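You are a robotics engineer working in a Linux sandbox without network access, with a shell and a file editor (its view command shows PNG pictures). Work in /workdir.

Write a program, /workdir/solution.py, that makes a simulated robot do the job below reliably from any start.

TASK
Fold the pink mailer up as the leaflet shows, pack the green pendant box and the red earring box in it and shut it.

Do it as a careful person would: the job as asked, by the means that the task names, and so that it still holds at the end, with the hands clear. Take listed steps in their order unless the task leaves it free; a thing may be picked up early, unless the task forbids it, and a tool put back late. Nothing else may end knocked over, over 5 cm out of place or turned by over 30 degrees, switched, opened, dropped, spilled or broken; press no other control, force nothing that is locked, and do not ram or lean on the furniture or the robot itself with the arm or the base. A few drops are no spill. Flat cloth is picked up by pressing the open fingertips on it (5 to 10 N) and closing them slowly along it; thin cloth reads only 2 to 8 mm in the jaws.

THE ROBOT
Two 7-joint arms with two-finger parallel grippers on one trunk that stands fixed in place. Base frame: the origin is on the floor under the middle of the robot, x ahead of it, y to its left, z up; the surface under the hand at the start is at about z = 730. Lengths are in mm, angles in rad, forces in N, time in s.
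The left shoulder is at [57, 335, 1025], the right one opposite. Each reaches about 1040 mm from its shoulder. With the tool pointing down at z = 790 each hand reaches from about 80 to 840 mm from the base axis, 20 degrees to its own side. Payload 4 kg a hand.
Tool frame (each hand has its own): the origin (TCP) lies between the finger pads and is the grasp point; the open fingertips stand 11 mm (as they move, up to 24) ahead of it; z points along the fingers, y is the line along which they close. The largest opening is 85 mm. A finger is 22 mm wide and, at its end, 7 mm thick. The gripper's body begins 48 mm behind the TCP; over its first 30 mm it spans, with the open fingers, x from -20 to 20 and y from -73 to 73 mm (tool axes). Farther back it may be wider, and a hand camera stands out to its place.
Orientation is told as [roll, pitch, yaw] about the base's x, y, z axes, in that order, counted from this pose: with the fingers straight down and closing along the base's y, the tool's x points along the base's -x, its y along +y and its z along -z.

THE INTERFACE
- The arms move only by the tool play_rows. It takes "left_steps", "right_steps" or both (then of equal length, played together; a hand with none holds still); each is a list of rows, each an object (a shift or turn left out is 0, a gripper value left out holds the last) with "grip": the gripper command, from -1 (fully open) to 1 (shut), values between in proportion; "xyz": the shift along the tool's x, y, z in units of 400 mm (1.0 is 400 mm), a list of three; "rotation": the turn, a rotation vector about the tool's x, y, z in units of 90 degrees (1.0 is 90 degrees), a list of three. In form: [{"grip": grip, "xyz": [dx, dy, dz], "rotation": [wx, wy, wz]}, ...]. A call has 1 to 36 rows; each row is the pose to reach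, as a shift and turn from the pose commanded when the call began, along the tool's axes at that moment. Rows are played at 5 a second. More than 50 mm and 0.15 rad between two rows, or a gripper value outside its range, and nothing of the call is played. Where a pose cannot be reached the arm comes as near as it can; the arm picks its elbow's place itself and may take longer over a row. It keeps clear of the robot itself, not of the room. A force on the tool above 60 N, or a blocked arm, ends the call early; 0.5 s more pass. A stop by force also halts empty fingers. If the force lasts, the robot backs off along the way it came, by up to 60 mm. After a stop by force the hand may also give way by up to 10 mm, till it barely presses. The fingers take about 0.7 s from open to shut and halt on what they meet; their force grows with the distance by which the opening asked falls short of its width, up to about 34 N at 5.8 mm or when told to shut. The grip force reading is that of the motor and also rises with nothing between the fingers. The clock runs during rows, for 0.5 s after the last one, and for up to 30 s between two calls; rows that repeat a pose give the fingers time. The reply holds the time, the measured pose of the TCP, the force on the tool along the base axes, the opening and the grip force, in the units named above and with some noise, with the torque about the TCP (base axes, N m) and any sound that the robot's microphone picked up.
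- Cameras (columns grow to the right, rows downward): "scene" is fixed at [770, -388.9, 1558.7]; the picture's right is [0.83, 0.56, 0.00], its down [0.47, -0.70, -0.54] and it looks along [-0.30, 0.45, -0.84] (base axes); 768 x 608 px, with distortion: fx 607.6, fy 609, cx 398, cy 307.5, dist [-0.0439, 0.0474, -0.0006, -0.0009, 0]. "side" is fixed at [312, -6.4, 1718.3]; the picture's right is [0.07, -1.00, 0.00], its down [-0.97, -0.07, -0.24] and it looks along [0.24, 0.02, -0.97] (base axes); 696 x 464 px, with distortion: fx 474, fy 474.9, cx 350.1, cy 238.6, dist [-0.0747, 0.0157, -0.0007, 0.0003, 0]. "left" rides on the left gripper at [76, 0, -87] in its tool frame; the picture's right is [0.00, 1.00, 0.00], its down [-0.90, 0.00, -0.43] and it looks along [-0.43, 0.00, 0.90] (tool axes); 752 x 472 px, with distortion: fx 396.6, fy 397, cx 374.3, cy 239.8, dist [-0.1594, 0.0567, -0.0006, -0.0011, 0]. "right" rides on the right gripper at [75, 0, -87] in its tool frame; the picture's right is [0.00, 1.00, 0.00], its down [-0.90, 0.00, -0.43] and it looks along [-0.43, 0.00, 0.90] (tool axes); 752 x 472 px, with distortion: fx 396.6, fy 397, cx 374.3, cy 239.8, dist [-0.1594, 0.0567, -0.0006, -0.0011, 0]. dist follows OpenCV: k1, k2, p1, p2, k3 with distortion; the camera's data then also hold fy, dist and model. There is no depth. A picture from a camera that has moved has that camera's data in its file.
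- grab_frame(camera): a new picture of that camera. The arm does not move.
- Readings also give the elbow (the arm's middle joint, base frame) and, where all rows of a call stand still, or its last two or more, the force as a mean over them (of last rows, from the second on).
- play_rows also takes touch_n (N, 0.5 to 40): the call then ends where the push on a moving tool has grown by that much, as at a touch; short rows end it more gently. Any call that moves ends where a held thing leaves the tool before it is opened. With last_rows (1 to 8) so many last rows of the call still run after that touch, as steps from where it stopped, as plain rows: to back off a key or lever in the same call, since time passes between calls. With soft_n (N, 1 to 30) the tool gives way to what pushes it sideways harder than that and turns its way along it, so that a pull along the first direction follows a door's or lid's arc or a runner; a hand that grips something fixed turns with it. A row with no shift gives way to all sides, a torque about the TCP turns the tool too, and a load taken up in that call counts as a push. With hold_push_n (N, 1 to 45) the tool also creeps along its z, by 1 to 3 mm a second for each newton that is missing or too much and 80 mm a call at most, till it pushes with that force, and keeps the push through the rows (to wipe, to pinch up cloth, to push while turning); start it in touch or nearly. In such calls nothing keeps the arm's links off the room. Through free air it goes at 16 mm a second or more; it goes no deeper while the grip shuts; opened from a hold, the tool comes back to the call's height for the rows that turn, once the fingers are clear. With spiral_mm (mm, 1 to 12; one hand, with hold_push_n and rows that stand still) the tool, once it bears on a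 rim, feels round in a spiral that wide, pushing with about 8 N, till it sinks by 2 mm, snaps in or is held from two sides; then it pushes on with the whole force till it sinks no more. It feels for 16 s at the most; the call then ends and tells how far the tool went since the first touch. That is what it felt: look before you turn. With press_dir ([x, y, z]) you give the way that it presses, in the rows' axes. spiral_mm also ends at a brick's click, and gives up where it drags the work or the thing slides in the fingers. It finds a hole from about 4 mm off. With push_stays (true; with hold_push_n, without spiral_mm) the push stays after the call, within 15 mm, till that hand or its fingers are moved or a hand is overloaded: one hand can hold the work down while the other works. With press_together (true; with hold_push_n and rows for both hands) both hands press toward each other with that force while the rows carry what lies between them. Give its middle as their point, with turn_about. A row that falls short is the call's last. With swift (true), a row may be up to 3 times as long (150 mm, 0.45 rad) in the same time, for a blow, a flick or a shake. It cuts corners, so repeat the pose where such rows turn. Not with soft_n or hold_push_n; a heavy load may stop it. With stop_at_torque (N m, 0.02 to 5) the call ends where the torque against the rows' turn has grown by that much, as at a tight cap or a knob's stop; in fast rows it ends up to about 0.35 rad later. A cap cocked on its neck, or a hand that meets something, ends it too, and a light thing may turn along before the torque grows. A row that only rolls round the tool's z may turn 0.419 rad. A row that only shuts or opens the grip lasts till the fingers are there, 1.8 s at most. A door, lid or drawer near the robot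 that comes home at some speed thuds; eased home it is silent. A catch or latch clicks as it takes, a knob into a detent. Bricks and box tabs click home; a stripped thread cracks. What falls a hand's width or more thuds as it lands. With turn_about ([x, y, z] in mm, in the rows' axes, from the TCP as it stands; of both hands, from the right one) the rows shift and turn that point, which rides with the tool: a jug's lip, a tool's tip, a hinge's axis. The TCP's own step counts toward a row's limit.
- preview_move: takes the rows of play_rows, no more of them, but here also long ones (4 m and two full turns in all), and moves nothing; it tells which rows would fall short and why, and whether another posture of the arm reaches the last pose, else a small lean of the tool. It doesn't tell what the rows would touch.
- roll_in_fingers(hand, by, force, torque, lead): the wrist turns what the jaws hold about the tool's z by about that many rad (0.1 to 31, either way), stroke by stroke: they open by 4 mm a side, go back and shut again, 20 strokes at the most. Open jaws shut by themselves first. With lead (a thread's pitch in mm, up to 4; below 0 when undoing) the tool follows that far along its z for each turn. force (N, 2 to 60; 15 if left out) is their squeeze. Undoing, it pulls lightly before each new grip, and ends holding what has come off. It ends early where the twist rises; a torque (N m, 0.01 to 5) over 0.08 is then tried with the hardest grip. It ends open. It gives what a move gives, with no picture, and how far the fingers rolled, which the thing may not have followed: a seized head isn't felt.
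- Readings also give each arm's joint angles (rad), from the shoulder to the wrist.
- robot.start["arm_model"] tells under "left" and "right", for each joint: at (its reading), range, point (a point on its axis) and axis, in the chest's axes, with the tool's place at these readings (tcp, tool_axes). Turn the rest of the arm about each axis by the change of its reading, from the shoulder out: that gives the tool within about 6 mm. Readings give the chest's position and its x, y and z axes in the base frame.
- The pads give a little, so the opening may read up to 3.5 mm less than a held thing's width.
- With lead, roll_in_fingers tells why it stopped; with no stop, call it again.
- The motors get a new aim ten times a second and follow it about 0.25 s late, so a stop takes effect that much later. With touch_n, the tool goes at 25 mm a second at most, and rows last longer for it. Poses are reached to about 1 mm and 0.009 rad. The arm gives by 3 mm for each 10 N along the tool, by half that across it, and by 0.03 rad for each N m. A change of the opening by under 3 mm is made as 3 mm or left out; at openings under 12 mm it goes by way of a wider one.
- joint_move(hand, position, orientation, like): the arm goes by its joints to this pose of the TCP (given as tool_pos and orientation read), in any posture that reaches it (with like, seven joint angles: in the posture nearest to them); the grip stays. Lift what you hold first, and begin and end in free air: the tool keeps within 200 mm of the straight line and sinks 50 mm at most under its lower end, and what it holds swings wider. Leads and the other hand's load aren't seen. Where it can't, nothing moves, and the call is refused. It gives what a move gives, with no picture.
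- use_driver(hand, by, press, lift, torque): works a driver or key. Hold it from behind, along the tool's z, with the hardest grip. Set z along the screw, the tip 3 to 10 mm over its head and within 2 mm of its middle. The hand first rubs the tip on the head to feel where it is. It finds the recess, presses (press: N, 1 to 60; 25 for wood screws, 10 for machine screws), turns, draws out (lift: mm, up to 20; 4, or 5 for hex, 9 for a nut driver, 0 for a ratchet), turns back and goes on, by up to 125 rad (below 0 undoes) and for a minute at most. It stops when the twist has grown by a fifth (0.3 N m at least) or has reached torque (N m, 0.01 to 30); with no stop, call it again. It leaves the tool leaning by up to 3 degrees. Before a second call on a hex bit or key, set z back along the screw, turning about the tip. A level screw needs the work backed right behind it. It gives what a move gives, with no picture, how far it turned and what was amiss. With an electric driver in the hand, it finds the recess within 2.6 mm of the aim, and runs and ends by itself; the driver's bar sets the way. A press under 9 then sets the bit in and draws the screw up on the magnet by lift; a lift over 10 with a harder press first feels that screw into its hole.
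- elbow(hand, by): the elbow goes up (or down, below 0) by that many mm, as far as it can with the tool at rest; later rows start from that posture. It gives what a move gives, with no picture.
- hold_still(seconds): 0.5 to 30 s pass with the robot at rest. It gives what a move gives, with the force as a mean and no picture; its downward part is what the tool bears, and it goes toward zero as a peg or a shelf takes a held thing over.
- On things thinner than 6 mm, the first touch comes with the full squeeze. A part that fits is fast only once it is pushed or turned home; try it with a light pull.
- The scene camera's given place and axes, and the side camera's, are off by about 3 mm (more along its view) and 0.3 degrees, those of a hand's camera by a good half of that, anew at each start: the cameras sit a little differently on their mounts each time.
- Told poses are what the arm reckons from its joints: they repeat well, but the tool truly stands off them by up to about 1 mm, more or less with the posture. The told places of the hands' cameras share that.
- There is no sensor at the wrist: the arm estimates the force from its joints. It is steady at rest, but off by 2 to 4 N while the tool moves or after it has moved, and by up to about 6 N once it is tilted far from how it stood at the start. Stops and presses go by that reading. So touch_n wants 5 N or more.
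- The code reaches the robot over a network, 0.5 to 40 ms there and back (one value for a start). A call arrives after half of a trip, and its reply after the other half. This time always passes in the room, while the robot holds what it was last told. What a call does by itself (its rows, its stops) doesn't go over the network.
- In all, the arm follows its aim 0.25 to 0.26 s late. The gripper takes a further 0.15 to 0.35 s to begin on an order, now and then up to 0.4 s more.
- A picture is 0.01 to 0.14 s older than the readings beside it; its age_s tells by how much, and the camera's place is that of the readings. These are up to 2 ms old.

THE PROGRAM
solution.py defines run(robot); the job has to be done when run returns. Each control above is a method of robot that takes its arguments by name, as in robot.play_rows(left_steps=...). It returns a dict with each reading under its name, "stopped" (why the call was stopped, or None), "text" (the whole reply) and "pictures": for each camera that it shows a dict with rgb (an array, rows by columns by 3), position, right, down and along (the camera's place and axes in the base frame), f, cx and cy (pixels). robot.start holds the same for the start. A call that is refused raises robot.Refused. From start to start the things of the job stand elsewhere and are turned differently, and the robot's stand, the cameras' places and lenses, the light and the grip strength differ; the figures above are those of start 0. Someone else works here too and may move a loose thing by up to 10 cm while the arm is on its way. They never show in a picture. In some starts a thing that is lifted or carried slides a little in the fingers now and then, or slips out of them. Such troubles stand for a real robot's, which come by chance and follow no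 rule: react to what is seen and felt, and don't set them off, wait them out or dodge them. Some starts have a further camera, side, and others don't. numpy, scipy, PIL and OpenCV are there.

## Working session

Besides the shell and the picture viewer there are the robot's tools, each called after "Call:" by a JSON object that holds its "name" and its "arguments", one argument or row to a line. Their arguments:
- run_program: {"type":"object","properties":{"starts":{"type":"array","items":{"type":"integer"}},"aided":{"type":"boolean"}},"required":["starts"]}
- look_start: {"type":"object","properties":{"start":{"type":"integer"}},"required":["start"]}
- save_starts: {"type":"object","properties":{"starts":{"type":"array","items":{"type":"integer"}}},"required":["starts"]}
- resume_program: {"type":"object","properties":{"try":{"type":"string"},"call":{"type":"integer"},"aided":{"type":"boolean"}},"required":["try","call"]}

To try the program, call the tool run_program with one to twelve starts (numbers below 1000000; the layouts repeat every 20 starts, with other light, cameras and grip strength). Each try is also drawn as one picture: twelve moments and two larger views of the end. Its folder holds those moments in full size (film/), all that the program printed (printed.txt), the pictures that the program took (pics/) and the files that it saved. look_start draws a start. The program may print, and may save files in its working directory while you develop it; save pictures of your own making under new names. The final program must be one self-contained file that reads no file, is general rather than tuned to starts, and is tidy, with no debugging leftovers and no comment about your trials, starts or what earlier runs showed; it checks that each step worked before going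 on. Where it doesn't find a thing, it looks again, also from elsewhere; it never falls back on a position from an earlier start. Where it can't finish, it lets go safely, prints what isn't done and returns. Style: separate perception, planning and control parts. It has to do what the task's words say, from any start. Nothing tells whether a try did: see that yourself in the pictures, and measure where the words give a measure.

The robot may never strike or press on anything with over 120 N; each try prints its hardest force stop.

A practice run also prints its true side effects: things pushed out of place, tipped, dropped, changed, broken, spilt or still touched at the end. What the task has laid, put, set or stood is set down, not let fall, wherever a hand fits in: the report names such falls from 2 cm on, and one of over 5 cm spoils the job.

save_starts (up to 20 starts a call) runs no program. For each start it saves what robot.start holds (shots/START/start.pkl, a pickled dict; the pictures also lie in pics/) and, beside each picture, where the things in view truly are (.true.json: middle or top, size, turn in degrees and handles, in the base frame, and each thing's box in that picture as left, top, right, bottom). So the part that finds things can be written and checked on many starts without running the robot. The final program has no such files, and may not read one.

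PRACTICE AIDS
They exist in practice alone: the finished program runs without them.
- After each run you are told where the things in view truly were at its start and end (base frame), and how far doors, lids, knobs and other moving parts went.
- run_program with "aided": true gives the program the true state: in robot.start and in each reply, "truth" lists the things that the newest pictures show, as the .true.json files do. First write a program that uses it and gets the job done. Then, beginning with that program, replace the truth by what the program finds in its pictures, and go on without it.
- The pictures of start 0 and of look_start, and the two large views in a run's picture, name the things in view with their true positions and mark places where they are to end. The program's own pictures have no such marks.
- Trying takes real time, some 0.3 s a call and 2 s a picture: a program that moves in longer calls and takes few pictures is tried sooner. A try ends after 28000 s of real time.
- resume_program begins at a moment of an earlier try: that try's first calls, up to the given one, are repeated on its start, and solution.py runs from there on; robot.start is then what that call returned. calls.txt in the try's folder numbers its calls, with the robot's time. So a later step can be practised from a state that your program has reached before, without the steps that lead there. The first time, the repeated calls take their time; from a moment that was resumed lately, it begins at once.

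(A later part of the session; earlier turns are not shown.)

```bash
cd /workdir/dev; sed -n 1,330p e_steps.py
```

```text
# ---------------------------------------------------------------- the job

TABLE_MIDDLE = vec(-40, 520, 0)
OTHER_VIEWS = (vec(60, 560, 0), vec(-140, 440, 0), vec(180, 500, 0), vec(-140, 560, 0), vec(0, 400, 0))
NEAREST_VIEW, NEAREST_EDGE, MOST_PACKING_LEAN = 380.0, 228.0, 20.0
GOES, ROUNDS = 3, 9

# Folds as (least, usual, most).
RAISED, STANDING, SQUARE, TUCKING = (45, 58, 100), (76, 88, 100), (72, 88, 104), (55, 74, 92)
AJAR, ROLLED, SHUT, TUCKED = (22, 40, 80), (74, 90, 91), (85, 91, 92), (55, 88, 92)
BENT, TURNED_IN, SPLAYED = (-90, 14, 120), (-90, 87, 120), (-90, -14, 10)


class Station:
    """Keeps track of where things are, and takes the hands to them and back to where they can look."""

    def __init__(self, hands, eyes):
        self.hands, self.eyes = hands, eyes
        self.mailer, self.boxes, self.sighted = state_at(TABLE_MIDDLE), {}, set()
        self.clutter = self.flat_place = self.folding_place = None
        self.seated, self.clicks_before = set(), {}

    @property
    def place(self):
        return place_of(self.mailer)

    @property
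    def locked(self):
        """The folds that the seated sides fix."""
        folds = {"outer wall": 89.6, "strip": 93.0, "inner wall": 86.5, "front ear": 89.5, "back ear": 89.5}
        locked = {f"{side} {name}": fold for side in self.seated for name, fold in folds.items()}
        return {**locked, "front wall": 89.5, "back wall": 89.5} if len(self.seated) == 2 else locked

    def at(self, hand, pose, place=None):
        """A pose of the hands' ways as that hand's pose in the bench frame."""
        return placed(hand, pose.mirrored(SIGN[hand]), self.place if place is None else place)

    def follow(self, hand, poses, **options):
        self.hands.move(hand, *[self.at(hand, pose) for pose in poses], **options)

    def views(self, centre, pose=lookout(), stagger=0.0):
        """Takes both hands up to their lookouts over that point; gives their pictures. With the left one
        nearer to the robot by some stagger, no wall is seen edge-on by both."""
        ways = {}
        for hand in SIGN:
            y = max(centre[1], NEAREST_VIEW) - stagger * (hand == LEFT)
            start, goal = self.hands.aim[hand], self.at(hand, pose, (centre[0], y, 0))
            ways[hand] = [start.at_height(max(start.tip[2], OVER_WALLS)), goal.but(twist=start.twist, opening=start.opening),
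                          goal.but(twist=start.twist), goal]
        self.hands.move_both(ways)
        self.hands.settle()
        return self.eyes.take(*SIGN)

    def survey(self):
        """Finds the blank and the boxes and picks the places to work at."""
        pictures = self.eyes.first_pictures()
        self.turn_to({hand: pose.but(twist=-180 * SIGN[hand]) for hand, pose in self.hands.aim.items()})
        for elsewhere in OTHER_VIEWS:
            guess = self.eyes.search_mailer(state_at(TABLE_MIDDLE), pictures, 380, 180)
            views = [view for pose in (lookout(-180), lookout()) for view in self.views(place_of(guess) + vec(0, 30, 0), pose)]
            blank = self.eyes.calibrate(guess, views)
            if blank is not None:
                break
            pictures = self.views(elsewhere) + self.eyes.take(*self.eyes.fixed)
        else:
            raise Trouble("the mailer is not to be seen")
        self.mailer = blank
        for box in (GREEN_BOX, RED_BOX):
            self.locate(box, pictures + views)
        self.clutter = self.eyes.clutter(views, blank, self.boxes.values())
        self.flat_place, self.folding_place = work_places(self.clutter)

    def locate(self, box, pictures):
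        """Searches the whole table for a box, in these pictures and then from elsewhere."""
        for elsewhere in OTHER_VIEWS:
            place = self.eyes.find_box(box, pictures, TABLE_MIDDLE + vec(90, 40, 0), 380)
            if place is not None:
                self.boxes[box] = place
                return
            pictures = self.views(elsewhere) + self.eyes.take(*self.eyes.fixed)
        raise Trouble(f"the {box.name} is not to be seen")

    def look(self, hinges):
        """Finds the mailer's place, the folds of these hinges (each with its greatest one), and the boxes anew."""
        for shift in ((0, 0), (0, -35), (50, 20), (-50, 20)):
            try:
                pictures = self.views(self.place[:2] + shift, low_lookout() if "lid" in hinges else lookout(), stagger=70)
            except Mishap as mishap:
                self.recover("looking", mishap)
                continue
            mailer = self.eyes.follow_mailer(self.mailer, pictures, hinges, self.locked)
            if mailer is not None:
                break
        else:
            raise Trouble("the mailer is not to be seen")
        self.mailer = mailer
        seen = {box: self.eyes.find_box(box, pictures, place, 130) for box, place in self.boxes.items()}
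        self.sighted = {box for box, place in seen.items() if place is not None}
        self.boxes.update({box: seen[box] for box in self.sighted})

    def confirm(self):
        if self.eyes.has_moved(self.mailer, self.eyes.take(*SIGN)):
            raise Mishap("the mailer is not where it was")

    def turn_to(self, goals):
        """Turns hands where they are and takes them to these poses in the bench frame."""
        ways = {}
        for hand, goal in goals.items():
            ready = self.hands.aim[hand].but(opening=goal.opening)
            ways[hand] = [ready, ready.but(twist=goal.twist), goal]
        self.hands.move_both(ways)

    def waiting_pose(self, hand):
        x = max((place[0] for place in (self.place, self.flat_place, self.folding_place)), key=lambda x: x * SIGN[hand])
        return self.at(hand, aside(), (x, self.folding_place[1], 0))

    def approach(self, goals):
        """Takes the hands from their lookouts to these poses, or aside, and checks that the mailer has stayed."""
        self.turn_to({hand: self.at(hand, goals[hand]) if hand in goals else self.waiting_pose(hand) for hand in SIGN})
        self.confirm()

    def hold_down(self, hand, way, force):
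        self.follow(hand, way[:-1] + [way[-1].shifted(z=2)], pace=20)
        self.hands.press(hand, force)
        self.confirm()

    def withdraw(self):
        """Frees both hands from wherever they are, so that they can go straight up to their lookouts."""
        for hand in SIGN:
            try:
                self.hands.back_out(hand)
                pose = self.hands.aim[hand]
                if pose.tip[1] > self.place[1] + 30 and SIGN[hand] * (pose.tip[0] - self.place[0]) < 200:
                    out = pose.but(tip=(self.place[0] + 200 * SIGN[hand], *pose.tip[1:]))
                    self.hands.move(hand, out, out.at_height(250), pace=20)
            except Mishap as mishap:
                print(f"While withdrawing the {hand} hand: {mishap}.")

    def recover(self, doing, mishap):
        print(f"While {doing}: {mishap}.")
        self.withdraw()


class Folder(Station):
    """The steps that fold the mailer. Each is told how many goes at it have failed before."""

    def lift_edge(self, hand, first, second, direction):
        """Takes up the edge of a panel that lies flat; the direction is the one toward its hinge."""
        self.follow(hand, [second[0].at_height(20), second[0]], pace=20)
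        toward_hinge = spin(self.mailer["yaw"]) @ (direction * (SIGN[hand], 1, 1))
        self.hands.push_along(hand, [self.at(hand, pose) for pose in first], toward_hinge, 11)
        self.follow(hand, [second[0].at_height(30), second[0]], pace=15)
        self.follow(hand, second[1:], pace=4)

    def push_round(self, hand, way, seconds=5):
        """Takes a panel along to the end of the way, lets its crease set and eases it back."""
        self.follow(hand, way, pace=10, firm=True)
        self.hands.wait(seconds)
        self.follow(hand, way[-2:-7:-1], pace=15)

    def room_in_front(self):
        """How much farther from the robot the flat blank lies than a hand needs to take up its front edge."""
        return min(self.at(hand, front_lifting_ways(0)[1][0]).tip[1] for hand in SIGN) - NEAREST_EDGE

    def drag_away(self):
        """Drags the flat blank away from the robot. It follows the fingers about half of the way."""
        self.approach({RIGHT: blank_hold().at_height(60)})
        self.hold_down(RIGHT, [blank_hold()], 20)
        self.hands.drag(RIGHT, 0, min(2 * (12 - self.room_in_front()), 110))
        self.hands.ease(RIGHT)

    def raise_front_wall(self, failed):
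        def poses(option):
            hand, side_lean = option
            ways = front_lifting_ways(side_lean)
            return [(hand, self.at(hand, pose)) for way in ways for pose in way] + [(OTHER[hand], self.at(OTHER[hand], blank_hold()))]

        hands = (RIGHT, LEFT) if self.mailer["yaw"] > 12 else (LEFT, RIGHT)
        hand, side_lean = easiest([(hand, lean) for lean in (0, 12, 22) for hand in hands], poses)
        first, second, fold = front_lifting_ways(side_lean)
        self.approach({hand: second[0].at_height(60), OTHER[hand]: blank_hold().at_height(60)})
        self.hold_down(OTHER[hand], [blank_hold()], 42)
        self.lift_edge(hand, first, second, vec(0, 1, 0))
        self.follow(hand, fold, pace=8)
        self.hands.wait(2 + 3 * failed)
        self.follow(hand, fold[-2::-1] + [fold[0].shifted(y=-15)], pace=15)
        self.hands.ease(OTHER[hand])

    def pinch_front_wall(self, hand, pinch, other_goals=()):
        wide = pinch.but(opening=60, squeeze=False).shifted(y=-8, z=4)
        self.approach({hand: wide.backed(75), **dict(other_goals)})
        self.follow(hand, [wide] + [pinch.but(opening=30, squeeze=False)] * 2 + [pinch] * 5, pace=20)
        if self.hands.opening(hand) < 1:
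            raise Mishap("the fingers missed the front wall")
        self.mailer["front wall"] = 90 + pinch.lean[1]
        self.confirm()

    def release_front_wall(self, hand, pinch):
        free = pinch.but(opening=60, squeeze=False).shifted(y=-6, z=4)
        self.follow(hand, [pinch] + [free] * 4 + [free.backed(60)], pace=20)

    def choose_pinch(self, other_poses=lambda hand, swing: []):
        """The hand, its swing and its pose for sliding the mailer, such that these poses are reached too."""
        def poses(option):
            hand, swing = option
            return [(hand, self.at(hand, front_pinch(0, wall, swing), place))
                    for place in (self.place, self.folding_place)] + other_poses(hand, swing)

        wall = np.clip(self.mailer["front wall"], 78, 90)
        hand, swing = easiest([(hand, swing) for swing in (0, 15, 30) for hand in SIGN], poses)
        return hand, swing, front_pinch(0, wall, swing)

    def slide(self, hand, pinch, goal):
        way = [self.at(hand, pinch.shifted(z=4), place) for place in np.linspace(self.place, goal, 7)]
        self.hands.move(hand, *way, self.at(hand, pinch, goal), pace=12, turning=3)
        self.mailer.update(zip(PLACE, goal))

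    def slide_back(self):
        hand, _, pinch = self.choose_pinch()
        self.pinch_front_wall(hand, pinch)
        self.slide(hand, pinch, self.folding_place)
        self.release_front_wall(hand, pinch)

    def raise_back_wall(self, failed):
        """Tips the floor over by the front wall while the other hand keeps the lid on the table."""
        def poses(hand, swing):
            way = [front_pinch(0, 78, swing)] + tipping_ways(swing)[0]
            return [(hand, self.at(hand, pose, self.flat_place)) for pose in way] + [(OTHER[hand], self.at(OTHER[hand], hold, self.flat_place))]

        hold = lid_hold()
        hand, swing, pinch = self.choose_pinch(poses)
        holder, (over, back, down) = OTHER[hand], tipping_ways(swing)
        self.pinch_front_wall(hand, pinch)
        self.slide(hand, pinch, self.flat_place)
        self.turn_to({holder: self.at(holder, hold.at_height(OVER_WALLS))})
        self.hold_down(holder, [hold], 20)
        self.follow(hand, over, pace=12)
        self.hands.wait(5 + 3 * failed)
        self.follow(hand, back, pace=14)
        self.hands.ease(holder)
        self.follow(holder, [hold.shifted(x=20, z=25), hold.shifted(x=150, z=50)], pace=25)
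        self.follow(hand, down, pace=14)
        self.slide(hand, down[-1], self.folding_place)
        self.release_front_wall(hand, front_pinch(0, 72, swing))
        self.hands.move(holder, self.hands.aim[holder].at_height(220))

    def overbend_walls(self, failed):
        """Folds the front and the back wall so far that they stay nearly upright."""
        def poses(side_lean):
            return [(LEFT, self.at(LEFT, pose)) for way in ways_to_walls(side_lean, self.mailer["back wall"]) for pose in way]

        side_lean, last = easiest((12, 17, 22), poses), OVERBEND + 3 * failed
        to_front, to_lid, to_back, away = ways_to_walls(side_lean, self.mailer["back wall"])
        self.approach({LEFT: to_front[0], RIGHT: side_hold().at_height(60)})
        self.hold_down(RIGHT, [side_hold()], 42)
        if self.mailer["front wall"] < STANDING[0]:
            way = overbending_way(1, side_lean, last)
            self.follow(LEFT, to_front[1:], pace=20)
            self.push_round(LEFT, way, 7)
            self.follow(LEFT, [way[1].at_height(OVER_WALLS)], pace=25)
        if self.mailer["back wall"] < STANDING[0]:
            self.follow(LEFT, to_lid, pace=40)
            self.follow(LEFT, to_back, pace=12)
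            self.push_round(LEFT, overbending_way(-1, side_lean, last), 7)
            self.follow(LEFT, away, pace=25)
        self.hands.ease(RIGHT)
        self.mailer.update({ear: SPLAYED[1] for ear in MAILER.panels if ear.endswith("ear")})

    def fold_ears(self, hand, failed):
        beside = ear_way(1, 150)[0].but(tip=(150, -30, 26))
        self.approach({hand: beside.at_height(OVER_WALLS), OTHER[hand]: floor_hold_way()[0]})
        self.hold_down(OTHER[hand], floor_hold_way(), 36)
        for way_in, ear in ((1, "front ear"), (-1, "back ear")):
            if self.mailer[f"{hand} {ear}"] < SQUARE[0]:
                way = ear_way(way_in, 156 + 4 * failed)
                self.follow(hand, [beside, way[0].shifted(x=52, y=18 * -way_in, z=12)], pace=25)
                self.push_round(hand, way)
                self.follow(hand, [way[-6].shifted(x=45, z=12)], pace=16)
        if self.mailer[f"{OTHER[hand]} back ear"] > SQUARE[0]:
            way = squaring_way()
            self.follow(hand, way[:2], pace=25)
            self.follow(hand, way[2:] * 4, pace=5)
            self.follow(hand, way[1::-1], pace=20)
        self.follow(hand, [beside], pace=30)
        self.hands.ease(OTHER[hand])

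    def crease_side(self, hand, failed):
        """Raises a side and breaks the crease between its outer wall and the strip along its top."""
        first, second, arc, leave = side_lifting_ways()
        flat = self.mailer[f"{hand} outer wall"] < 25
        self.approach({hand: second[0].at_height(OVER_WALLS) if flat else leave[-1], OTHER[hand]: floor_hold_way()[0]})
        self.hold_down(OTHER[hand], floor_hold_way(), 42)
        if flat:
            self.lift_edge(hand, first, second, vec(-1, 0, 0))
            self.follow(hand, arc, pace=7)
            self.hands.wait(3)
            self.follow(hand, leave, pace=16)
        ready = strip_clamp(38, 26, 50, out=12)
        self.follow(hand, [ready.backed(85), ready], pace=20)
        self.follow(hand, [strip_clamp(50, 18, 24, 6), strip_clamp(65, 10, 20, 4), strip_clamp(80, 10, 16)], pace=7)
        self.follow(hand, [strip_clamp(80, 10)] * 2)
        if self.hands.opening(hand) < 1:
            raise Mishap("the fingers missed the side")
        self.follow(hand, [strip_clamp(outer, lean, push=push) for outer, lean, push in
                           ((65, 6, 0), (50, 0, 2), (35, -8, 5), (22, -18, 9), (16, -27, 11))], pace=6, firm=True)
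        self.mailer[f"{hand} strip"] = 52
        self.hands.wait(5 + 2 * failed)
        self.follow(hand, [strip_clamp(30, -25, push=2), strip_clamp(42, -20), strip_clamp(50, -16)], pace=7)
        self.follow(hand, [strip_clamp(50, -16, 60, 8), strip_clamp(50, -8, 60, 70), over_side()], pace=15)
        self.hands.ease(OTHER[hand])

    def roll_side(self, hand, failed):
        """Rolls a side over the ears and seats its tabs in the floor's slots."""
        way, rolled = rolling_way(), self.mailer[f"{hand} outer wall"] > ROLLED[0]
        if rolled:
            way = [way[5].at_height(OVER_WALLS)] + way[5:]
        else:
            self.seated.discard(hand)
            self.clicks_before[hand] = self.hands.clicks
        clicks = self.clicks_before.setdefault(hand, self.hands.clicks)
        self.pinch_front_wall(OTHER[hand], wall_hold(), {hand: way[0] if rolled else over_side()})
        self.follow(hand, way[:1], pace=20)
        self.follow(hand, way[1:], pace=8)
        self.follow(hand, [side_squeeze(opening) for opening in (24, 18, 12, 9.4, 9.4)])
        self.follow(hand, [side_squeeze(9.4, -10)] * 3, pace=3, firm=True)
        eased, top = side_squeeze(9.4, 7), Pose((75, SIDE_Y, 74), 0, (0, -3))
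        loose = eased.but(opening=30, squeeze=False)
        self.follow(hand, [eased, loose], pace=8)
```

```bash
cd /workdir/dev; sed -n 330,575p e_steps.py
```

```text
        self.follow(hand, [eased, loose], pace=8)
        self.follow(hand, [loose.at_height(85)], pace=25)
        self.mailer[f"{hand} strip"] = 75
        if rolled or self.hands.clicks > clicks:
            self.follow(hand, [top.at_height(85), top], pace=25)
            for depth in (54, 49):
                heard = self.hands.clicks
                self.follow(hand, [top.at_height(depth)] * 3, pace=4, firm=True)
                self.follow(hand, [top], pace=14)
                if self.hands.clicks == heard:
                    break
            if self.hands.clicks > clicks:
                self.seated.add(hand)
        self.release_front_wall(OTHER[hand], wall_hold())

    def fold_flap_and_left_wing(self, failed):
        """The left hand folds them while the right one clamps the lid."""
        flap, wing, ready = flap_way(132 + 3 * failed), wing_way(3, 160 + 4 * failed), lid_clamp(50).backed(100)
        self.approach({RIGHT: ready.shifted(x=80), LEFT: flap[0].shifted(x=90, z=45)})
        self.follow(RIGHT, [ready, lid_clamp(50), lid_clamp(20), lid_clamp(), lid_clamp()], pace=20)
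        if self.hands.opening(RIGHT) < 1:
            raise Mishap("the fingers missed the lid")
        if self.mailer["flap"] < TUCKING[0]:
            self.follow(LEFT, [flap[0].shifted(z=45), flap[0]], pace=30)
            self.push_round(LEFT, flap)
            self.follow(LEFT, [flap[4].shifted(z=25), flap[4].shifted(x=150, z=25)], pace=30)
        if self.mailer["left wing"] < SQUARE[0]:
            self.follow(LEFT, [wing[0].shifted(x=60, z=100), wing[0].shifted(x=50, z=40), wing[0]], pace=30)
            self.push_round(LEFT, wing)
            self.follow(LEFT, [wing[4].shifted(x=40)], pace=20)
        self.follow(RIGHT, [lid_clamp(30), lid_clamp(50).backed(20), ready, ready.shifted(x=60)], pace=20)

    def fold_right_wing(self, failed):
        """The right hand folds it while the left one bears on a packed box."""
        wing, hold = wing_way(7, 160 + 4 * failed), load_hold_way()
        self.approach({LEFT: hold[0].shifted(x=30, z=30), RIGHT: wing[0].shifted(x=100, y=15, z=60)})
        self.hold_down(LEFT, hold, 38)
        self.follow(RIGHT, [wing[0].shifted(x=60, y=15, z=20), wing[0]], pace=25)
        self.push_round(RIGHT, wing)
        self.follow(RIGHT, [wing[4].shifted(x=40)], pace=20)
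        self.hands.ease(LEFT)
        self.follow(LEFT, hold[-2::-1], pace=25)

    def shut_lid(self, failed):
        """The right hand tucks the flap in and presses the lid home; the left one backs the mailer."""
        lid = np.clip(UPRIGHT - self.mailer["lid"], 45, UPRIGHT)
        top, stop, (lower, tuck, press) = lid_straddle(lid, 70), backstop(), shutting_ways(lid)
        self.approach({RIGHT: top.shifted(z=50), LEFT: stop.shifted(x=170, y=25, z=90)})
        self.follow(RIGHT, [top.shifted(z=8)], pace=20)
        self.follow(RIGHT, lower, pace=8)
        self.follow(LEFT, [stop.shifted(x=150, y=25, z=50), stop.shifted(y=25, z=10), stop], pace=25)
        for pose in tuck + press:
            self.follow(RIGHT, [pose], pace=5, firm=True)
        self.hands.wait(5 + 2 * failed)
        self.follow(RIGHT, [press[-1].shifted(z=60)], pace=12)
        self.follow(LEFT, [stop.shifted(y=25, z=10), stop.shifted(x=100, y=25, z=100)], pace=25)


class Packer(Folder):
    """The steps in which the right hand moves a box."""

    def rooms(self):
        return rooms_needed(self.mailer, self.flat_place, self.folding_place)

    def corridor(self, pose, height):
        """The pose shifted into the free lane to the right of the mailer."""
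        return pose.but(tip=(max(pose.tip[0], self.place[0] + 235), pose.tip[1], height))

    def others(self, box):
        return [place for other, place in self.boxes.items() if other is not box]

    def grips(self, box):
        """The grip on a box in its own frame, and the same in the bench frame, shut and open. The fingers
        square up a box that is turned further than the wrist can follow."""
        place = (*self.boxes[box][:2], min(grip_turn(box, self.boxes[box], self.clutter, self.others(box)), 20))
        lean = easiest((5, 15, 25, 35), lambda lean: [(RIGHT, placed(RIGHT, box_grip(box, lean), place).backed(50))])
        held = placed(RIGHT, box_grip(box, lean), place)
        return box_grip(box, lean), held, held.but(opening=box.width + 20, squeeze=False)

    def box_lookout(self, box):
        return self.grips(box)[2].but(lean=(0, -25)).backed(130)

    def has_stayed(self, box):
        """Finds a box anew with the right hand's camera; tells whether it is where it was."""
        expected, seen = self.boxes[box], self.eyes.find_box(box, self.eyes.take(RIGHT), self.boxes[box], 130)
        if seen is None:
            self.withdraw()
            self.locate(box, self.views(self.place) + self.eyes.take(*self.eyes.fixed))
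            raise Mishap(f"the {box.name} is not where it was")
        self.boxes[box] = seen
        return np.linalg.norm((seen - expected)[:2]) < 8

    def pull_out(self, box):
        """Draws a box that leaves the fingers no room toward a free place, by a fingertip on its top."""
        place, top = self.boxes[box], box_drag(box, self.boxes[box])
        shift = 45 * unit((parking_place(self.clutter, self.rooms(), place, self.others(box)) - place)[:2])
        self.hands.move(RIGHT, top.backed(90), top, pace=20)
        self.hands.press(RIGHT, 12)
        self.hands.drag(RIGHT, *shift)
        self.hands.ease(RIGHT)
        self.boxes[box] = place + vec(*shift, 0)
        self.hands.move(RIGHT, self.hands.aim[RIGHT].backed(90), self.box_lookout(box))

    def reach_round(self, box):
        """Lowers the open fingers round a box, with a last look from just over it."""
        touched = False
        for _ in range(6):
            self.hands.move(RIGHT, self.box_lookout(box))
            if self.has_stayed(box) and touched:
                self.pull_out(box)
                self.has_stayed(box)
            wide = self.grips(box)[2]
            self.hands.move(RIGHT, wide.backed(100))
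            touched = self.hands.touches(RIGHT, wide.backed(28))
            if not touched and self.has_stayed(box):
                wide = self.grips(box)[2]
                touched = self.hands.touches(RIGHT, wide.backed(24), wide)
                if not touched:
                    return
            self.hands.move(RIGHT, self.hands.aim[RIGHT].backed(60))
        raise Mishap(f"the fingers find no room round the {box.name}")

    def pick(self, box):
        """Takes a box from where it is seen to stand and lifts it; gives the grip in the box's frame."""
        self.turn_to({LEFT: self.waiting_pose(LEFT), RIGHT: self.at(RIGHT, aside(), (*self.place[:2], 0))})
        self.hands.move(RIGHT, self.corridor(self.box_lookout(box), 150))
        self.reach_round(box)
        grip, held, _ = self.grips(box)
        self.hands.move(RIGHT, held, held)
        if abs(self.hands.opening(RIGHT) - box.width) > 6:
            raise Mishap(f"the fingers missed the {box.name}")
        self.hands.move(RIGHT, held.at_height(CARRYING_HEIGHT), pace=20, carrying=True)
        return grip

    def set_down(self, box, pose):
        self.hands.move(RIGHT, pose.backed(14), pace=15, carrying=True)
        self.hands.move(RIGHT, pose.backed(-3), touch_n=5, carrying=True)
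        free = self.hands.aim[RIGHT].but(opening=box.width + 5, squeeze=False)
        self.hands.move(RIGHT, free, free, free.backed(30), free.backed(85), pace=15)

    def park(self, box, grip=None):
        """Puts a box where it is out of the way and within easy reach."""
        grip = grip or self.pick(box)
        goal = parking_place(self.clutter, self.rooms(), self.boxes[box], self.others(box))
        put = placed(RIGHT, grip, goal)
        self.hands.move(RIGHT, put.at_height(CARRYING_HEIGHT), pace=25, carrying=True)
        self.set_down(box, put)
        self.boxes[box] = goal
        self.hands.move(RIGHT, self.corridor(self.hands.aim[RIGHT], 180), self.at(RIGHT, aside(), (*self.place[:2], 0)))

    def pack(self, box, side, failed):
        grip = self.pick(box)
        if np.linalg.norm(grip.lean) > MOST_PACKING_LEAN:
            self.park(box, grip)
            grip = self.pick(box)
        beside, *way, berth = packing_way(grip, side)
        self.hands.move(RIGHT, self.corridor(self.hands.aim[RIGHT], CARRYING_HEIGHT), self.at(RIGHT, beside), pace=30, carrying=True)
        self.confirm()
        self.follow(RIGHT, way, pace=25, carrying=True)
        self.set_down(box, self.at(RIGHT, berth))
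        self.boxes[box] = vec(*self.at(RIGHT, berth).tip[:2], self.mailer["yaw"])

    def is_packed(self, box):
        return box in self.sighted and within([(self.place, ((-56, 56, -36, 36),))], *self.boxes[box][:2])


Step = namedtuple("Step", "name action folds check", defaults=[lambda: True])


class Job(Packer):
    """Goes through the leaflet's steps, and looks after each whether it has worked."""

    def __init__(self, hands, eyes):
        super().__init__(hands, eyes)
        self.steps = [Step("raising the front wall", self.raise_front_wall, {"front wall": RAISED}),
                      Step("raising the back wall", self.raise_back_wall, {"back wall": RAISED, "front wall": RAISED}),
                      Step("setting both walls upright", self.overbend_walls, {"back wall": STANDING, "front wall": STANDING})]
        for side in (RIGHT, LEFT):
            self.steps.append(Step(f"folding the {side} ears in", partial(self.fold_ears, side),
                                   {f"{side} front ear": SQUARE, f"{side} back ear": SQUARE}))
        for side in (LEFT, RIGHT):
            outer, inner = f"{side} outer wall", f"{side} inner wall"
            self.steps += [Step(f"raising the {side} side", partial(self.crease_side, side), {outer: AJAR, inner: BENT}),
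                           Step(f"rolling the {side} side into its slots", partial(self.roll_side, side),
                                {outer: ROLLED, inner: TURNED_IN}, partial(self.seated.__contains__, side))]
        for box, side in ((GREEN_BOX, -1), (RED_BOX, 1)):
            self.steps.append(Step(f"packing the {box.name}", partial(self.pack, box, side), {}, partial(self.is_packed, box)))
        self.steps += [Step("folding the flap and the left wing", self.fold_flap_and_left_wing, {"left wing": SQUARE, "flap": TUCKING}),
                       Step("folding the right wing", self.fold_right_wing, {"right wing": SQUARE}),
                       Step("shutting the lid", self.shut_lid, {"lid": SHUT, "flap": TUCKED})]

    def do(self):
        self.survey()
        while self.steps:
            self.perform(self.steps[0])
            del self.steps[0]

    def hindrance(self):
        """What has to be put right before the next step, as a function that does so, or None."""
        if len(self.seated) < 2:
            for box, place in self.boxes.items():
                if within(self.rooms(), *place[:2], np.hypot(box.width, box.length) / 2 + 4):
                    return partial(self.park, box)
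        if self.mailer["front wall"] < RAISED[0] and self.mailer["back wall"] < RAISED[0] and self.room_in_front() < 0:
            return self.drag_away
        astray = np.abs(self.place - self.folding_place) > (12, 15, 5)
        if astray.any() and self.mailer["back wall"] > RAISED[0] and self.mailer["lid"] < 20:
            return self.slide_back
        return None

    def perform(self, step):
        failed = 0
        for _ in range(ROUNDS):
            chore = self.hindrance()
            try:
                for hand in SIGN:
                    self.hands.unwind(hand)
                if chore:
                    chore()
                else:
                    step.action(failed)
                    self.mailer.update({hinge: usual for hinge, (_, usual, _) in step.folds.items()})
                    failed += 1
            except Mishap as mishap:
                self.recover(step.name, mishap)
            self.look({} if chore else {hinge: most for hinge, (_, _, most) in step.folds.items()})
            if step.check() and all(self.mailer[hinge] >= least for hinge, (least, _, _) in step.folds.items()):
                return
            if failed == GOES:
                break
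        raise Trouble(f"{step.name} did not work")


def run(robot):
    job = Job(Hands(robot), Eyes(robot))
    try:
        job.do()
    except (Trouble, Mishap) as trouble:
        job.withdraw()
        print(f"Stopped: {trouble}. Not done: {', '.join(step.name for step in job.steps)}.")
    else:
        print("The mailer is folded, packed and shut.")
```

```bash
cd /workdir/dev; cat lg.sh sm.sh mkd.sh; cat dev_log.py; ls ../runs | tail -15
```

```text
#!/bin/bash
# lg.sh run from to
grep -v BOX /workdir/runs/$1/log.txt | sed 's/|j[-0-9,]*\]/]/g' | awk -v A=$2 -v B=$3 '/^#/{n=substr($1,2)+0} n>=A&&n<=B' | cut -c1-${4:-190}
#!/bin/bash
# summary of runs: anything odd
for r in "$@"; do echo "--- $r"; L=/workdir/runs/$r/log.txt
grep -E "=====|LOOK|CONFIRM True|out of reach|STOP" $L | grep -v "left the tool\|as much as" | sed 's/ [0-9.]*s$//; s/|j[-0-9,]*\]/]/g; s/approached as far as the arm can//' | awk '/=====/{name=$2" "$4" "$5; k=0; next} /LOOK/{k++; split($3,e,","); odd=(k>1||e[1]>3||e[1]<-3||e[2]>3||e[2]<-3||e[3]>1.5||e[3]<-1.5||$5<0.75); for(i=6;i<=NF;i++){split($i,a,"[=/]"); d=a[2]-a[3]; if((d>9||d<-9)&&a[1]!~/I$/) odd=1}; if(odd){$1="";$2="";print "  "name" ("k"):"$0}; next} {print "  "name": "substr($0,1,230)}'; done
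#!/bin/bash
cd /workdir/dev; ./mk.sh a_head.py p_see.py p_eyes.py b_pose.py c_plan.py d_ctl.py e_steps.py "$@"


import pickle, sys, time
NAMES = {'front wall': 'front wall', 'back wall': 'back wall', 'lid': 'lid', 'tuck flap': 'flap'}
for _s in SIGN:
    for _a, _b in (('front ear',) * 2, ('back ear',) * 2, ('outer wall',) * 2, ('wall top', 'strip'), ('inner wall',) * 2, ('lid wing', 'wing')): NAMES[f'{_s} {_a}'] = f'{_s} {_b}'
ab = lambda n: {'front wall': 'front', 'back wall': 'back'}.get(n) or (''.join(w[0] for w in n.replace(' wall', '').split()).upper() if ' ' in n else n)
fmt = lambda v, d=0: ','.join(f'{x:.{d}f}' for x in v)
LOG = open('log.txt', 'w', buffering=1)
def log(*a): print(*a, file=LOG)
def where():
    f, out = sys._getframe(2), []
    while f:
        if f.f_code.co_name not in ('do', 'perform', 'call', 'play', 'move', 'move_both', 'follow', 'run', 'g', '<listcomp>', '<dictcomp>', 'take', 'note') and f.f_globals is globals(): out.append((f.f_code.co_name, f.f_lineno))
        f = f.f_back
    return f'{out[-1][0]}:{out[-1][1]}' + ('/' + out[0][0] if len(out) > 1 else '') if out else '?'
class Spy:
    def __init__(s, robot):
        s.r, s.start, s.Refused, s.truth, s.fresh, s.n, s.prev, s.job, s.pics, s.lastplace = robot, robot.start, robot.Refused, {}, {}, 0, {}, None, 0, {}; s.note(robot.start)
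    def note(s, r):
        t = r.get('truth')
        if t:
            if isinstance(t, dict): t = t.get('things', [])
            s.fresh = {x['name']: x for x in t}; s.truth.update(s.fresh)
        s.t = r.get('t', getattr(s, 't', 0))
        return r
    def angles(s): return {NAMES[n[12:]]: t['now'] for n, t in s.truth.items() if n.startswith('pink mailer ') and n[12:] in NAMES}
    def place(s, n='pink mailer'):
        if n not in s.truth: return vec(0, 0, 0)
        t = s.truth[n]; return vec(*from_base(t['centre'])[:2], (t['yaw'] + 270) % 360 - 180)
    def state(s): return state_at(s.place(), s.angles())
    def __getattr__(s, n):
        f = getattr(s.r, n)
        def g(**k):
            r = s.note(f(**k)); s.n += 1
            if n == 'grab_frame': s.pics += 1; return r
            ex = [l[:110] for l in r.get('text', '').split('\n') if any(w in l for w in ('heard', 'short', 'reach'))]
            P = s.place(); R = spin(-P[2]); o = ''
            for h in SIGN:
                if n in ('hold_still', 'joint_move') or h + '_steps' in k or abs(r[h + '_ft_force'][2]) > 8:
                    a = TO_BENCH @ Rotation.from_euler('xyz', r[h + '_orientation']).as_matrix() @ np.diag([-1., 1, -1]); w = min(max(r[h + '_width'], 0), 85)
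                    o += f" {h[0].upper()}[{fmt(R @ (from_base(r[h + '_tool_pos']) + a[:, 2] * tip_reach(w) - vec(*P[:2], 0)))}|{fmt(R @ TO_BENCH @ r[h + '_ft_force'])}|w{w:.0f}|j{fmt(np.degrees(r[h + '_joint angles']))}]"
            ch = {m: a for m, a in sorted(s.angles().items()) if abs(a - s.prev.get(m, 0)) > 1.5}; s.prev.update(ch)
            o += ' ' + ' '.join(f'{ab(m)}={a:.0f}' for m, a in ch.items())
            for m in ('pink mailer', GREEN_BOX.name, RED_BOX.name):
                if m in s.truth and np.abs(s.place(m) - s.lastplace.get(m, 999)).max() > 1.5:
                    s.lastplace[m] = s.place(m); o += f" @{m[0]}{fmt(s.place(m))}" + (f" z{s.truth[m]['centre'][2] - 730:.0f}" if m[0] != 'p' else '') + (f" tilt{s.truth[m]['tilt']}" if s.truth[m]['tilt'] else '')
            log(f'#{s.n} t{s.t:.0f} {where()}{o}' + (f" STOP {r['stopped'][:75]}" if r.get('stopped') else '') + (f' {ex}' if ex else ''))
            return r
        return g
class DevEyes(Eyes):
    """logs perception against the truth; with HELP it hands out the truth where perception is off"""
    def __init__(s, spy): Eyes.__init__(s, spy); s.spy, s.records, s.aided = spy, [], bool(spy.truth); s.help = HELP and s.aided
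    def first_pictures(s):
        P = Eyes.first_pictures(s)
        for p in P: p.no = (0, p.camera)
        return P
    def take(s, *cameras):
        out = []
        for c in cameras: p = Eyes.take(s, c)[0]; p.no = (s.spy.pics, c); out.append(p)
        return out
    def record(s, kind, pictures, **k):
        s.records.append(dict(kind=kind, n=s.spy.n, where=where(), pics=[p.no for p in pictures], truth=dict(s.spy.state()), fresh=list(s.spy.fresh), offsets=dict(s.offsets),
                              boxes={b.name: s.spy.place(b.name) for b in (GREEN_BOX, RED_BOX)}, **k))
        pickle.dump(s.records, open('records.pkl', 'wb'))
    def calibrate(s, blank, pictures):
        s.record('calibrate', pictures, state=dict(blank)); got = Eyes.calibrate(s, blank, pictures)
        log('  CAL', None if got is None else fmt(place_of(got) - s.spy.place(), 1), [fmt(o, 2) for o in s.offsets.values()])
        return got
    def follow_mailer(s, state, pictures, hinges, locked):
        t0 = time.process_time(); s.record('follow', pictures, state=dict(state), hinges=dict(hinges), locked=dict(locked)); got = Eyes.follow_mailer(s, state, pictures, hinges, locked); T = s.spy.state()
        if got is None: log('  LOOK none'); return T if s.help else None
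        e = place_of(got) - place_of(T); bad = [m for m in list(MAILER.panels)[1:] if abs(got[m] - T[m]) > 7]
        log(f'  LOOK err {fmt(e, 1)} sup {Fit(MAILER, got, pictures, s.offsets).support():.2f}', ' '.join(f'{ab(m)}={got[m]:.0f}/{T[m]:.0f}' for m in dict.fromkeys([*hinges, *bad])), f'{time.process_time() - t0:.1f}s')
        if s.help:
            if np.abs(e).max() > 3.5: got.update(zip(PLACE, place_of(T))); print('SUB place', s.spy.n, fmt(e, 1))
            for m in hinges:
                if abs(got[m] - T[m]) > 5 and 'inner' not in m and abs(got[m] - T[m]) > 9: print('SUB', s.spy.n, ab(m), round(got[m]), round(T[m])); got[m] = T[m]
            for m in bad:
                if m not in hinges: got[m] = T[m]
        return got
    def has_moved(s, state, pictures):
        s.record('moved', pictures, state=dict(state)); got = Eyes.has_moved(s, state, pictures); e = place_of(state) - s.spy.place(); st = Fit(MAILER, state, pictures, s.offsets).strengths(within=9)
        log(f'  CONFIRM {got} err {fmt(e, 1)} n{len(st)} m{st.mean() if len(st) else 0:.2f}'); real = np.abs(e).max() > 6
        if s.help and real != got: print('SUB moved', s.spy.n, got, fmt(e)); return real
        return got
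    def find_box(s, box, pictures, centre, reach):
        s.record('box', pictures, box=box.name, centre=centre, reach=reach); got = Eyes.find_box(s, box, pictures, centre, reach); T = s.spy.place(box.name); per = 90 if box is RED_BOX else 180
        e = None if got is None else vec(*(got - T)[:2], (got[2] - T[2] + per / 2) % per - per / 2)
        log('  BOX', box.name[:3], None if e is None else fmt(e, 1))
        if s.help and (e is None or np.abs(e[:2]).max() > 6 or abs(e[2]) > 10) and False and box.name in s.spy.truth and 'lid' not in where() and 'wing' not in where():
            return T
        return got
class DevJob(Job):
    def perform(s, step):
        log('=====', step.name); Job.perform(s, step); print(f'ok {step.name} #{s.eyes.spy.n}') if VERBOSE else 0
    def survey(s):
        Job.survey(s); log('A', s.flat_place, 'B', s.folding_place); cv2.imwrite('clutter.png', cv2.resize((255 - s.clutter[::-1] * 255.).astype(np.uint8), None, fx=2, fy=2, interpolation=0))
        pickle.dump((s.clutter, s.flat_place, s.folding_place, dict(s.eyes.offsets)), open('survey.pkl', 'wb'))
HELP, VERBOSE, RESUME = False, False, None
def run(robot):
    spy = Spy(robot); job = DevJob(Hands(spy), DevEyes(spy))
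    try:
        if RESUME:
            job.clutter, job.flat_place, job.folding_place, off = pickle.load(open(f'/workdir/runs/{RESUME[0]}/survey.pkl', 'rb')); job.eyes.offsets.update(off); job.seated = set(RESUME[2])
            job.eyes.take(*SIGN); job.mailer = spy.state(); job.boxes = {b: spy.place(b.name) for b in (GREEN_BOX, RED_BOX)}; job.look({}); del job.steps[:RESUME[1]]; job.survey = lambda: 0
        job.do()
    except (Trouble, Mishap) as trouble:
        job.withdraw(); print(f"Stopped: {trouble}. #{spy.n} t{spy.t:.0f}")
    else: print(f"Done #{spy.n} t{spy.t:.0f}")
    if spy.truth: job.eyes.take(*SIGN); print(' '.join(f'{ab(m)}={a:.0f}' for m, a in sorted(spy.angles().items())), fmt(spy.place()))
052_start31
052_start6
053_start31
054_start25
054_start29
054_start40
054_start42
054_start47
054_start48
054_start52
054_start54
054_start55
054_start56
054_start57
054_start58
```

```bash
cd /workdir/dev; cat geo.py dry.py; cat dry.sh
```

```text
import numpy as np,cv2,pickle
from model import *
from scipy.spatial import cKDTree
from functools import lru_cache
R0=np.diag([-1.,1.,-1.])
@lru_cache(None)
def hand_pts(w):
    P=[];N=[]
    for c,R,h,name in hand_boxes(w):
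        st=2.5 if name in('pad','fing') else (8 if name in('body','vis') else 4)
        g=[np.linspace(-a,a,max(2,int(2*a/st)+1)) for a in h]
        G=np.stack(np.meshgrid(*g,indexing='ij'),-1).reshape(-1,3); G=G[(np.abs(np.abs(G)-h)<1e-6).any(1)]
        P.append(G@R.T+c); N+= [name]*len(G)
    return np.vstack(P),np.array(N)
def poly_sd(poly,q):
    poly=np.array(poly,float); a=poly; b=np.roll(poly,-1,0); e=b-a
    d=q[:,None]-a; t=np.clip((d*e).sum(-1)/(e*e).sum(-1),0,1); dist=np.linalg.norm(d-t[...,None]*e,axis=-1).min(1)
    cr=((a[:,1]>q[:,None,1])!=(b[:,1]>q[:,None,1]))&(q[:,None,0]<a[:,0]+(q[:,None,1]-a[:,1])*e[:,0]/np.where(e[:,1]==0,1e-9,e[:,1]))
    return np.where(cr.sum(1)%2==1,-dist,dist)
def world_pts(pose):
    p,R,w=pose; P,N=hand_pts(int(round(w))); return P@R.T+p,N
def clear(pose,ang,lim=8):
    P,N=world_pts(pose); out={}
    i=P[:,2].argmin()
    if P[i,2]<lim: out['table']=(round(P[i,2],1),N[i])
    for n,(R,t) in frames(ang).items():
        q=(P-t)@R; m=np.abs(q[:,2]-MID)<lim+2
        if not m.any(): continue
        s=poly_sd(PANELS[n][3],q[m,:2]); dz=np.abs(q[m,2]-MID)-MID
        d=np.hypot(np.maximum(s,0),np.maximum(dz,0)); pen=(s<0)&(dz<.8)
        for part in set(N[m][d<lim]):
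            k=N[m]==part; v=d[k].min()
            if (pen&k).any():
                zz=q[N==part,2]-MID; v=min(v,-min(zz.max(),-zz.min(),-s[pen&k].min())) 
            key=n if part in('pad',) else n+'*'
            if key not in out or v<out[key][0]: out[key]=(round(v,1),part)
    return {k:f'{v[0]}' +('' if v[1]=='pad' else '/'+v[1]) for k,v in out.items()}
def hand_gap(a,b):
    A,Na=world_pts(a);B,Nb=world_pts(b); d,j=cKDTree(A).query(B); i=d.argmin(); return f'{d[i]:.0f}({Na[j[i]]}-{Nb[i]})'
def render(ang,hands,views=((0,0),(90,0),(0,90),(35,30)),size=380,scale=.8,centre=(0,20,100)):
    faces=[]
    for n,(R,t) in frames(ang).items():
        poly=np.array([(x,y,MID) for x,y in PANELS[n][3]])@R.T+t; faces.append((poly,(170,160,240)))
    for k,(p,R,w) in enumerate(hands):
        for c,Rb,h,name in hand_boxes(w):
            for ax in range(3):
                for s in(-1,1):
                    o=[i for i in range(3) if i!=ax]; q=np.zeros((4,3)); q[:,ax]=s; q[:,o[0]]=[-1,1,1,-1]; q[:,o[1]]=[-1,-1,1,1]
                    faces.append((((q*h)@Rb.T+c)@R.T+p,(60,200,250) if name=='cam' else ((200,140,90),(90,170,90))[k%2]))
    ims=[]
    for az,el in views:
        Rv=turn(X_,el)@turn(Z_,-az); im=np.full((size,size,3),255,np.uint8); zb=np.full((size,size),1e9); yy,xx=np.mgrid[:size,:size]
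        for poly,col in faces:
            q=(poly-centre)@Rv.T*scale; uv=np.c_[q[:,0]+size/2,size/2-q[:,2]]; nrm=np.cross(q[1]-q[0],q[2]-q[0]); nrm/=np.linalg.norm(nrm)+1e-9
            m=np.zeros((size,size),np.uint8); pts=np.round(uv).astype(np.int32); cv2.fillPoly(m,[pts],1); cv2.polylines(m,[pts],True,2); i=m>0
            dep=np.clip(q[0,1]-(nrm[0]*(xx[i]-uv[0,0])-nrm[2]*(yy[i]-uv[0,1]))/(nrm[1] if abs(nrm[1])>1e-3 else 1e-3),q[:,1].min(),q[:,1].max())-(m[i]==2)*.7
            ok=dep<zb[i]; ii=(yy[i][ok],xx[i][ok]); zb[ii]=dep[ok]
            im[ii]=np.where((m[ii]==2)[:,None],np.array(col)*.45,np.array(col)*(.65+.35*abs(nrm[1])))
        if el==0: v=int(size/2+centre[2]*scale); cv2.line(im,(0,v),(size,v),(0,0,0),1)
        ims.append(im)
    return np.hstack(ims)
class Arm:
    def __init__(s,h,start=0):
        st=pickle.load(open(f'/workdir/shots/{start}/start.pkl','rb')); m=st['arm_model'][h]
        s.at=np.array(m['at']); s.rng=np.array(m['range']); s.pt=np.array(m['point'])+V(0,0,1024.8); s.ax=np.array([unit(a) for a in m['axis']])
        s.tcp=np.array(m['tcp'])+V(0,0,1024.8); s.R=np.array(m['tool_axes']).T; s.q=s.at.copy(); s.h=h
    def fk(s,q):
        R=np.eye(3);t=np.zeros(3);A=[];P=[]
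        for i in range(7):
            a=R@s.ax[i];p=R@s.pt[i]+t;A.append(a);P.append(p)
            Q=Rot.from_rotvec(a*(q[i]-s.at[i])).as_matrix(); R=Q@R; t=Q@(t-p)+p
        return R@s.tcp+t,R@s.R,np.array(A),np.array(P)
    def ik(s,p,R,it=25):
        q=s.q.copy(); mid=s.rng.mean(1); half=(s.rng[:,1]-s.rng[:,0])/2
        for k in range(it):
            c,Rc,A,P=s.fk(q); e=np.r_[(p-c)/300,Rot.from_matrix(R@Rc.T).as_rotvec()]
            if k>2 and np.linalg.norm(e)<1e-3: break
            J=np.vstack([np.cross(A,c-P).T/300,A.T]); u=(q-mid)/half
            Wt=np.ones(7)
            for _ in range(3):
                Ji=(J*Wt).T@np.linalg.inv((J*Wt)@J.T+1e-4*np.eye(6)); dq=Ji@e
                if k<3: dq+=(np.eye(7)-Ji@J)@((-.25*np.sign(u)*np.maximum(np.abs(u)-.85,0)/.15-.3*q*np.array([0,0,1,0,0,0,0]))*Wt)*.3
                bad=(np.abs((q+dq-mid)/half)>1)&(Wt>0)
                if not bad.any(): break
                Wt[bad]=1e-4
            q=np.clip(q+dq*min(1,.3/(np.abs(dq).max()+1e-9)),s.rng[:,0],s.rng[:,1])
        c,Rc,A,P=s.fk(q); s.q=q; s.P=P
        return np.linalg.norm(p-c)+300*Rot.from_matrix(R@Rc.T).magnitude(),(half-np.abs(q-mid))
"""kinematic dry run over the layouts: reach, joint limits, clearances"""
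from sim import *
import pickle,geo,inspect
from scipy.spatial.transform import Rotation as Rot
G=load(); globals().update(G)
L=pickle.load(open('layouts.pkl','rb')); TB=TO_BENCH; ZT=vec(0,0,730)
def tp(t): return vec(-t['centre'][1],t['centre'][0],(t['yaw']+270)%360-180)
SHIRT=pickle.load(open('shirts.pkl','rb'))
def where():
    return '/'.join(f'{f.function}:{f.lineno}' for f in inspect.stack(0)[::-1] if f.filename=='sol' and f.function not in('do','perform','call','play','move','move_both','follow','run'))
class Fake:
    class Refused(Exception): pass
    def __init__(s,i):
        s.i=i; s.warn={}; s.t=0; s.n=0; st=pickle.load(open(f'../shots/{i}/start.pkl','rb')); s.arm={h:geo.Arm(h,i) for h in SIGN}; s.w={h:85. for h in SIGN}; s.held=3
        s.cmd={h:(from_base(st[h+'_tool_pos']),DOWN) for h in SIGN}; s.start=s.read(); s.sx,s.sy=SHIRT[i]
    def read(s):
        r={'stopped':None,'text':'','pictures':{}}
        for h,(p,R) in s.cmd.items(): r[h+'_tool_pos']=TB.T@(p+ZT); r[h+'_orientation']=Rot.from_matrix(TB.T@R@geo.R0).as_euler('xyz'); r[h+'_width']=s.w[h]; r[h+'_ft_force']=np.zeros(3); r[h+'_joint angles']=s.arm[h].q
        return r
    def note(s,k,v,low=True):
        k=(k,s.wh)
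        if k not in s.warn or (v<s.warn[k])==low: s.warn[k]=round(float(v),2)
    def play_rows(s,left_steps=None,right_steps=None,**kw):
        S={h:v for h,v in(('left',left_steps),('right',right_steps)) if v}; c0=dict(s.cmd); s.wh=where(); s.t+=.5; s.n+=1
        for i in range(len(list(S.values())[0])):
            s.t+=.2
            for h,v in S.items():
                p,R=c0[h]; g=(p+R@np.array(v[i]['xyz'])*400,R@Rot.from_rotvec(np.array(v[i]['rotation'])*np.pi/2).as_matrix())
                s.w[h]=(1-v[i]['grip'])*42.5 if v[i]['grip']<1 else (s.w[h] if 'pick' not in s.wh and 'pack' in s.wh or 'park' in s.wh and 'pick' not in s.wh else s.held)
                dp=np.linalg.norm(g[0]-s.cmd[h][0]); rv=Rot.from_matrix(g[1].T@s.cmd[h][1]).as_rotvec(); da=np.linalg.norm(rv)
                if dp>50 or da>(.419 if dp<.01 and abs(rv[2])>.9999*da else .15): s.note('ROW',max(dp/50,da/.15),False)
                s.cmd[h]=g; a=s.arm[h]; e,mg=a.ik(TB.T@(g[0]+ZT),TB.T@g[1])
                if e>1: s.note(h[0]+' IK',e,False)
                if mg.min()<.03: s.note(f'{h[0]} j{mg.argmin()+1}',mg.min())
                d=np.linalg.norm(a.P[5]-a.P[1])
                if d>725: s.note(h[0]+' stretch',d,False)
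            if i%2: continue
            W={h:geo.world_pts((*s.cmd[h],5*round(s.w[h]/5)))[0][::7] for h in SIGN}
            if np.linalg.norm(s.cmd['left'][0]-s.cmd['right'][0])<330:
                g=geo.cKDTree(W['left']).query(W['right'],distance_upper_bound=40)[0].min()
                if g<18: s.note('hands',g)
            for h in S:
                P=W[h]; bx=lambda x0,x1,y0,y1,z0,z1:np.linalg.norm(np.maximum(np.maximum(vec(x0,y0,z0)-P,P-vec(x1,y1,z1)),0),axis=1).min()
                e=s.sy-215; k=P[:,2]<275
                for n,g in(('plate',bx(-400,400,-100,130,150,166)),('tray',bx(s.sx-925,s.sx-659,s.sy-183,s.sy+217,0,40)),('shirt',bx(s.sx-88,s.sx+88,s.sy-85,s.sy+85,0,40)),
                           ('leaflet',((e+461+P[k,2]*.362-P[k,1])*.94).min() if k.any() else 99)):
                    if g<20: s.note(h[0]+' '+n,g)
        return s.read()
    def hold_still(s,seconds): s.t+=seconds; return s.read()
class DryHands(Hands):
    def press(s,hand,force): s.unloaded[hand]=s.aim[hand]; s.robot.t+=3
    def drag(s,hand,d): Hands.drag(s,hand,d); s.job.mailer['y']+=d/2
    def push_along(s,hand,poses,d,f): s.play({hand:poses})
    def call(s,b,o):
        s.clicks+=1
        for h,p in b.items():
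            if p[-1].squeeze: s.robot.held=p[-1].opening
            else: s.robot.held=0
        r=Hands.call(s,b,o)
        for h,p in b.items(): s.robot.w[h]=p[-1].opening
        s.reading=s.robot.read(); return r
class DryEyes:
    fixed=[]
    def __init__(s,i): s.T=L[i]; s.sx,s.sy=SHIRT[i]
    def first_pictures(s): return []
    def take(s,*c): return []
    def search_mailer(s,*a): return state_at(tp(s.T['pink mailer']))
    def calibrate(s,b,p): return b
    def follow_mailer(s,st,p,h,l): return st
    def has_moved(s,*a): return False
    def find_box(s,box,p,c,r): return tp(s.T[box.name]) if r>200 else c
    def clutter(s,*a):
        X,Y=MAP_X,MAP_Y; return ((Y<s.sy-215)|(Y>s.sy+246)|(X<s.sx-659)|(abs(X-s.sx)<88)&(abs(Y-s.sy)<85)).astype(float)
for i in map(int,sys.argv[1:]):
    r=Fake(i); j=Job(DryHands(r),DryEyes(i)); log=[]; j.hands.job=j
    def wrap(n):
        f=getattr(j,n)
        def g(*a):
            v=f(*a); log.append((n,v) if n[1]=='i' else (a[0].name[:3],np.round(j.boxes[a[0]][:2]))); return v
        setattr(j,n,g)
    wrap('park'); wrap('pinch_front_wall')
    try: j.do()
    except Trouble as t: print('TROUBLE',t)
    print(i,tp(L[i]['pink mailer']),'A',j.flat_place[:2],'B',j.folding_place[:2],f't{r.t:.0f} n{r.n}',log)
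    K={}
    for (k,w),v in r.warn.items():
        if 'j7' in k or 'tray' in k and v>17 or 'shirt' in k and v>12 or k=='hands' and 'crease' in w and v>7: continue
        K.setdefault(k,[]).append((v,w))
    for k,l in list(K.items())[:7]: print('    ',k,len(l),[f"{v} {w[-60:] if 'IK' in k else w.split('/')[0]}" for v,w in l[:3]])
(python3 dry.py 0 1 2 3 4 5 6 7 8 9 > /tmp/d1.txt 2>&1 & python3 dry.py 10 11 12 13 14 15 16 17 18 19 > /tmp/d2.txt 2>&1; wait); cat /tmp/d1.txt /tmp/d2.txt | sed "s/array(//g; s/pinch_front_wall//g; s/[()']//g" | cut -c1-150
```

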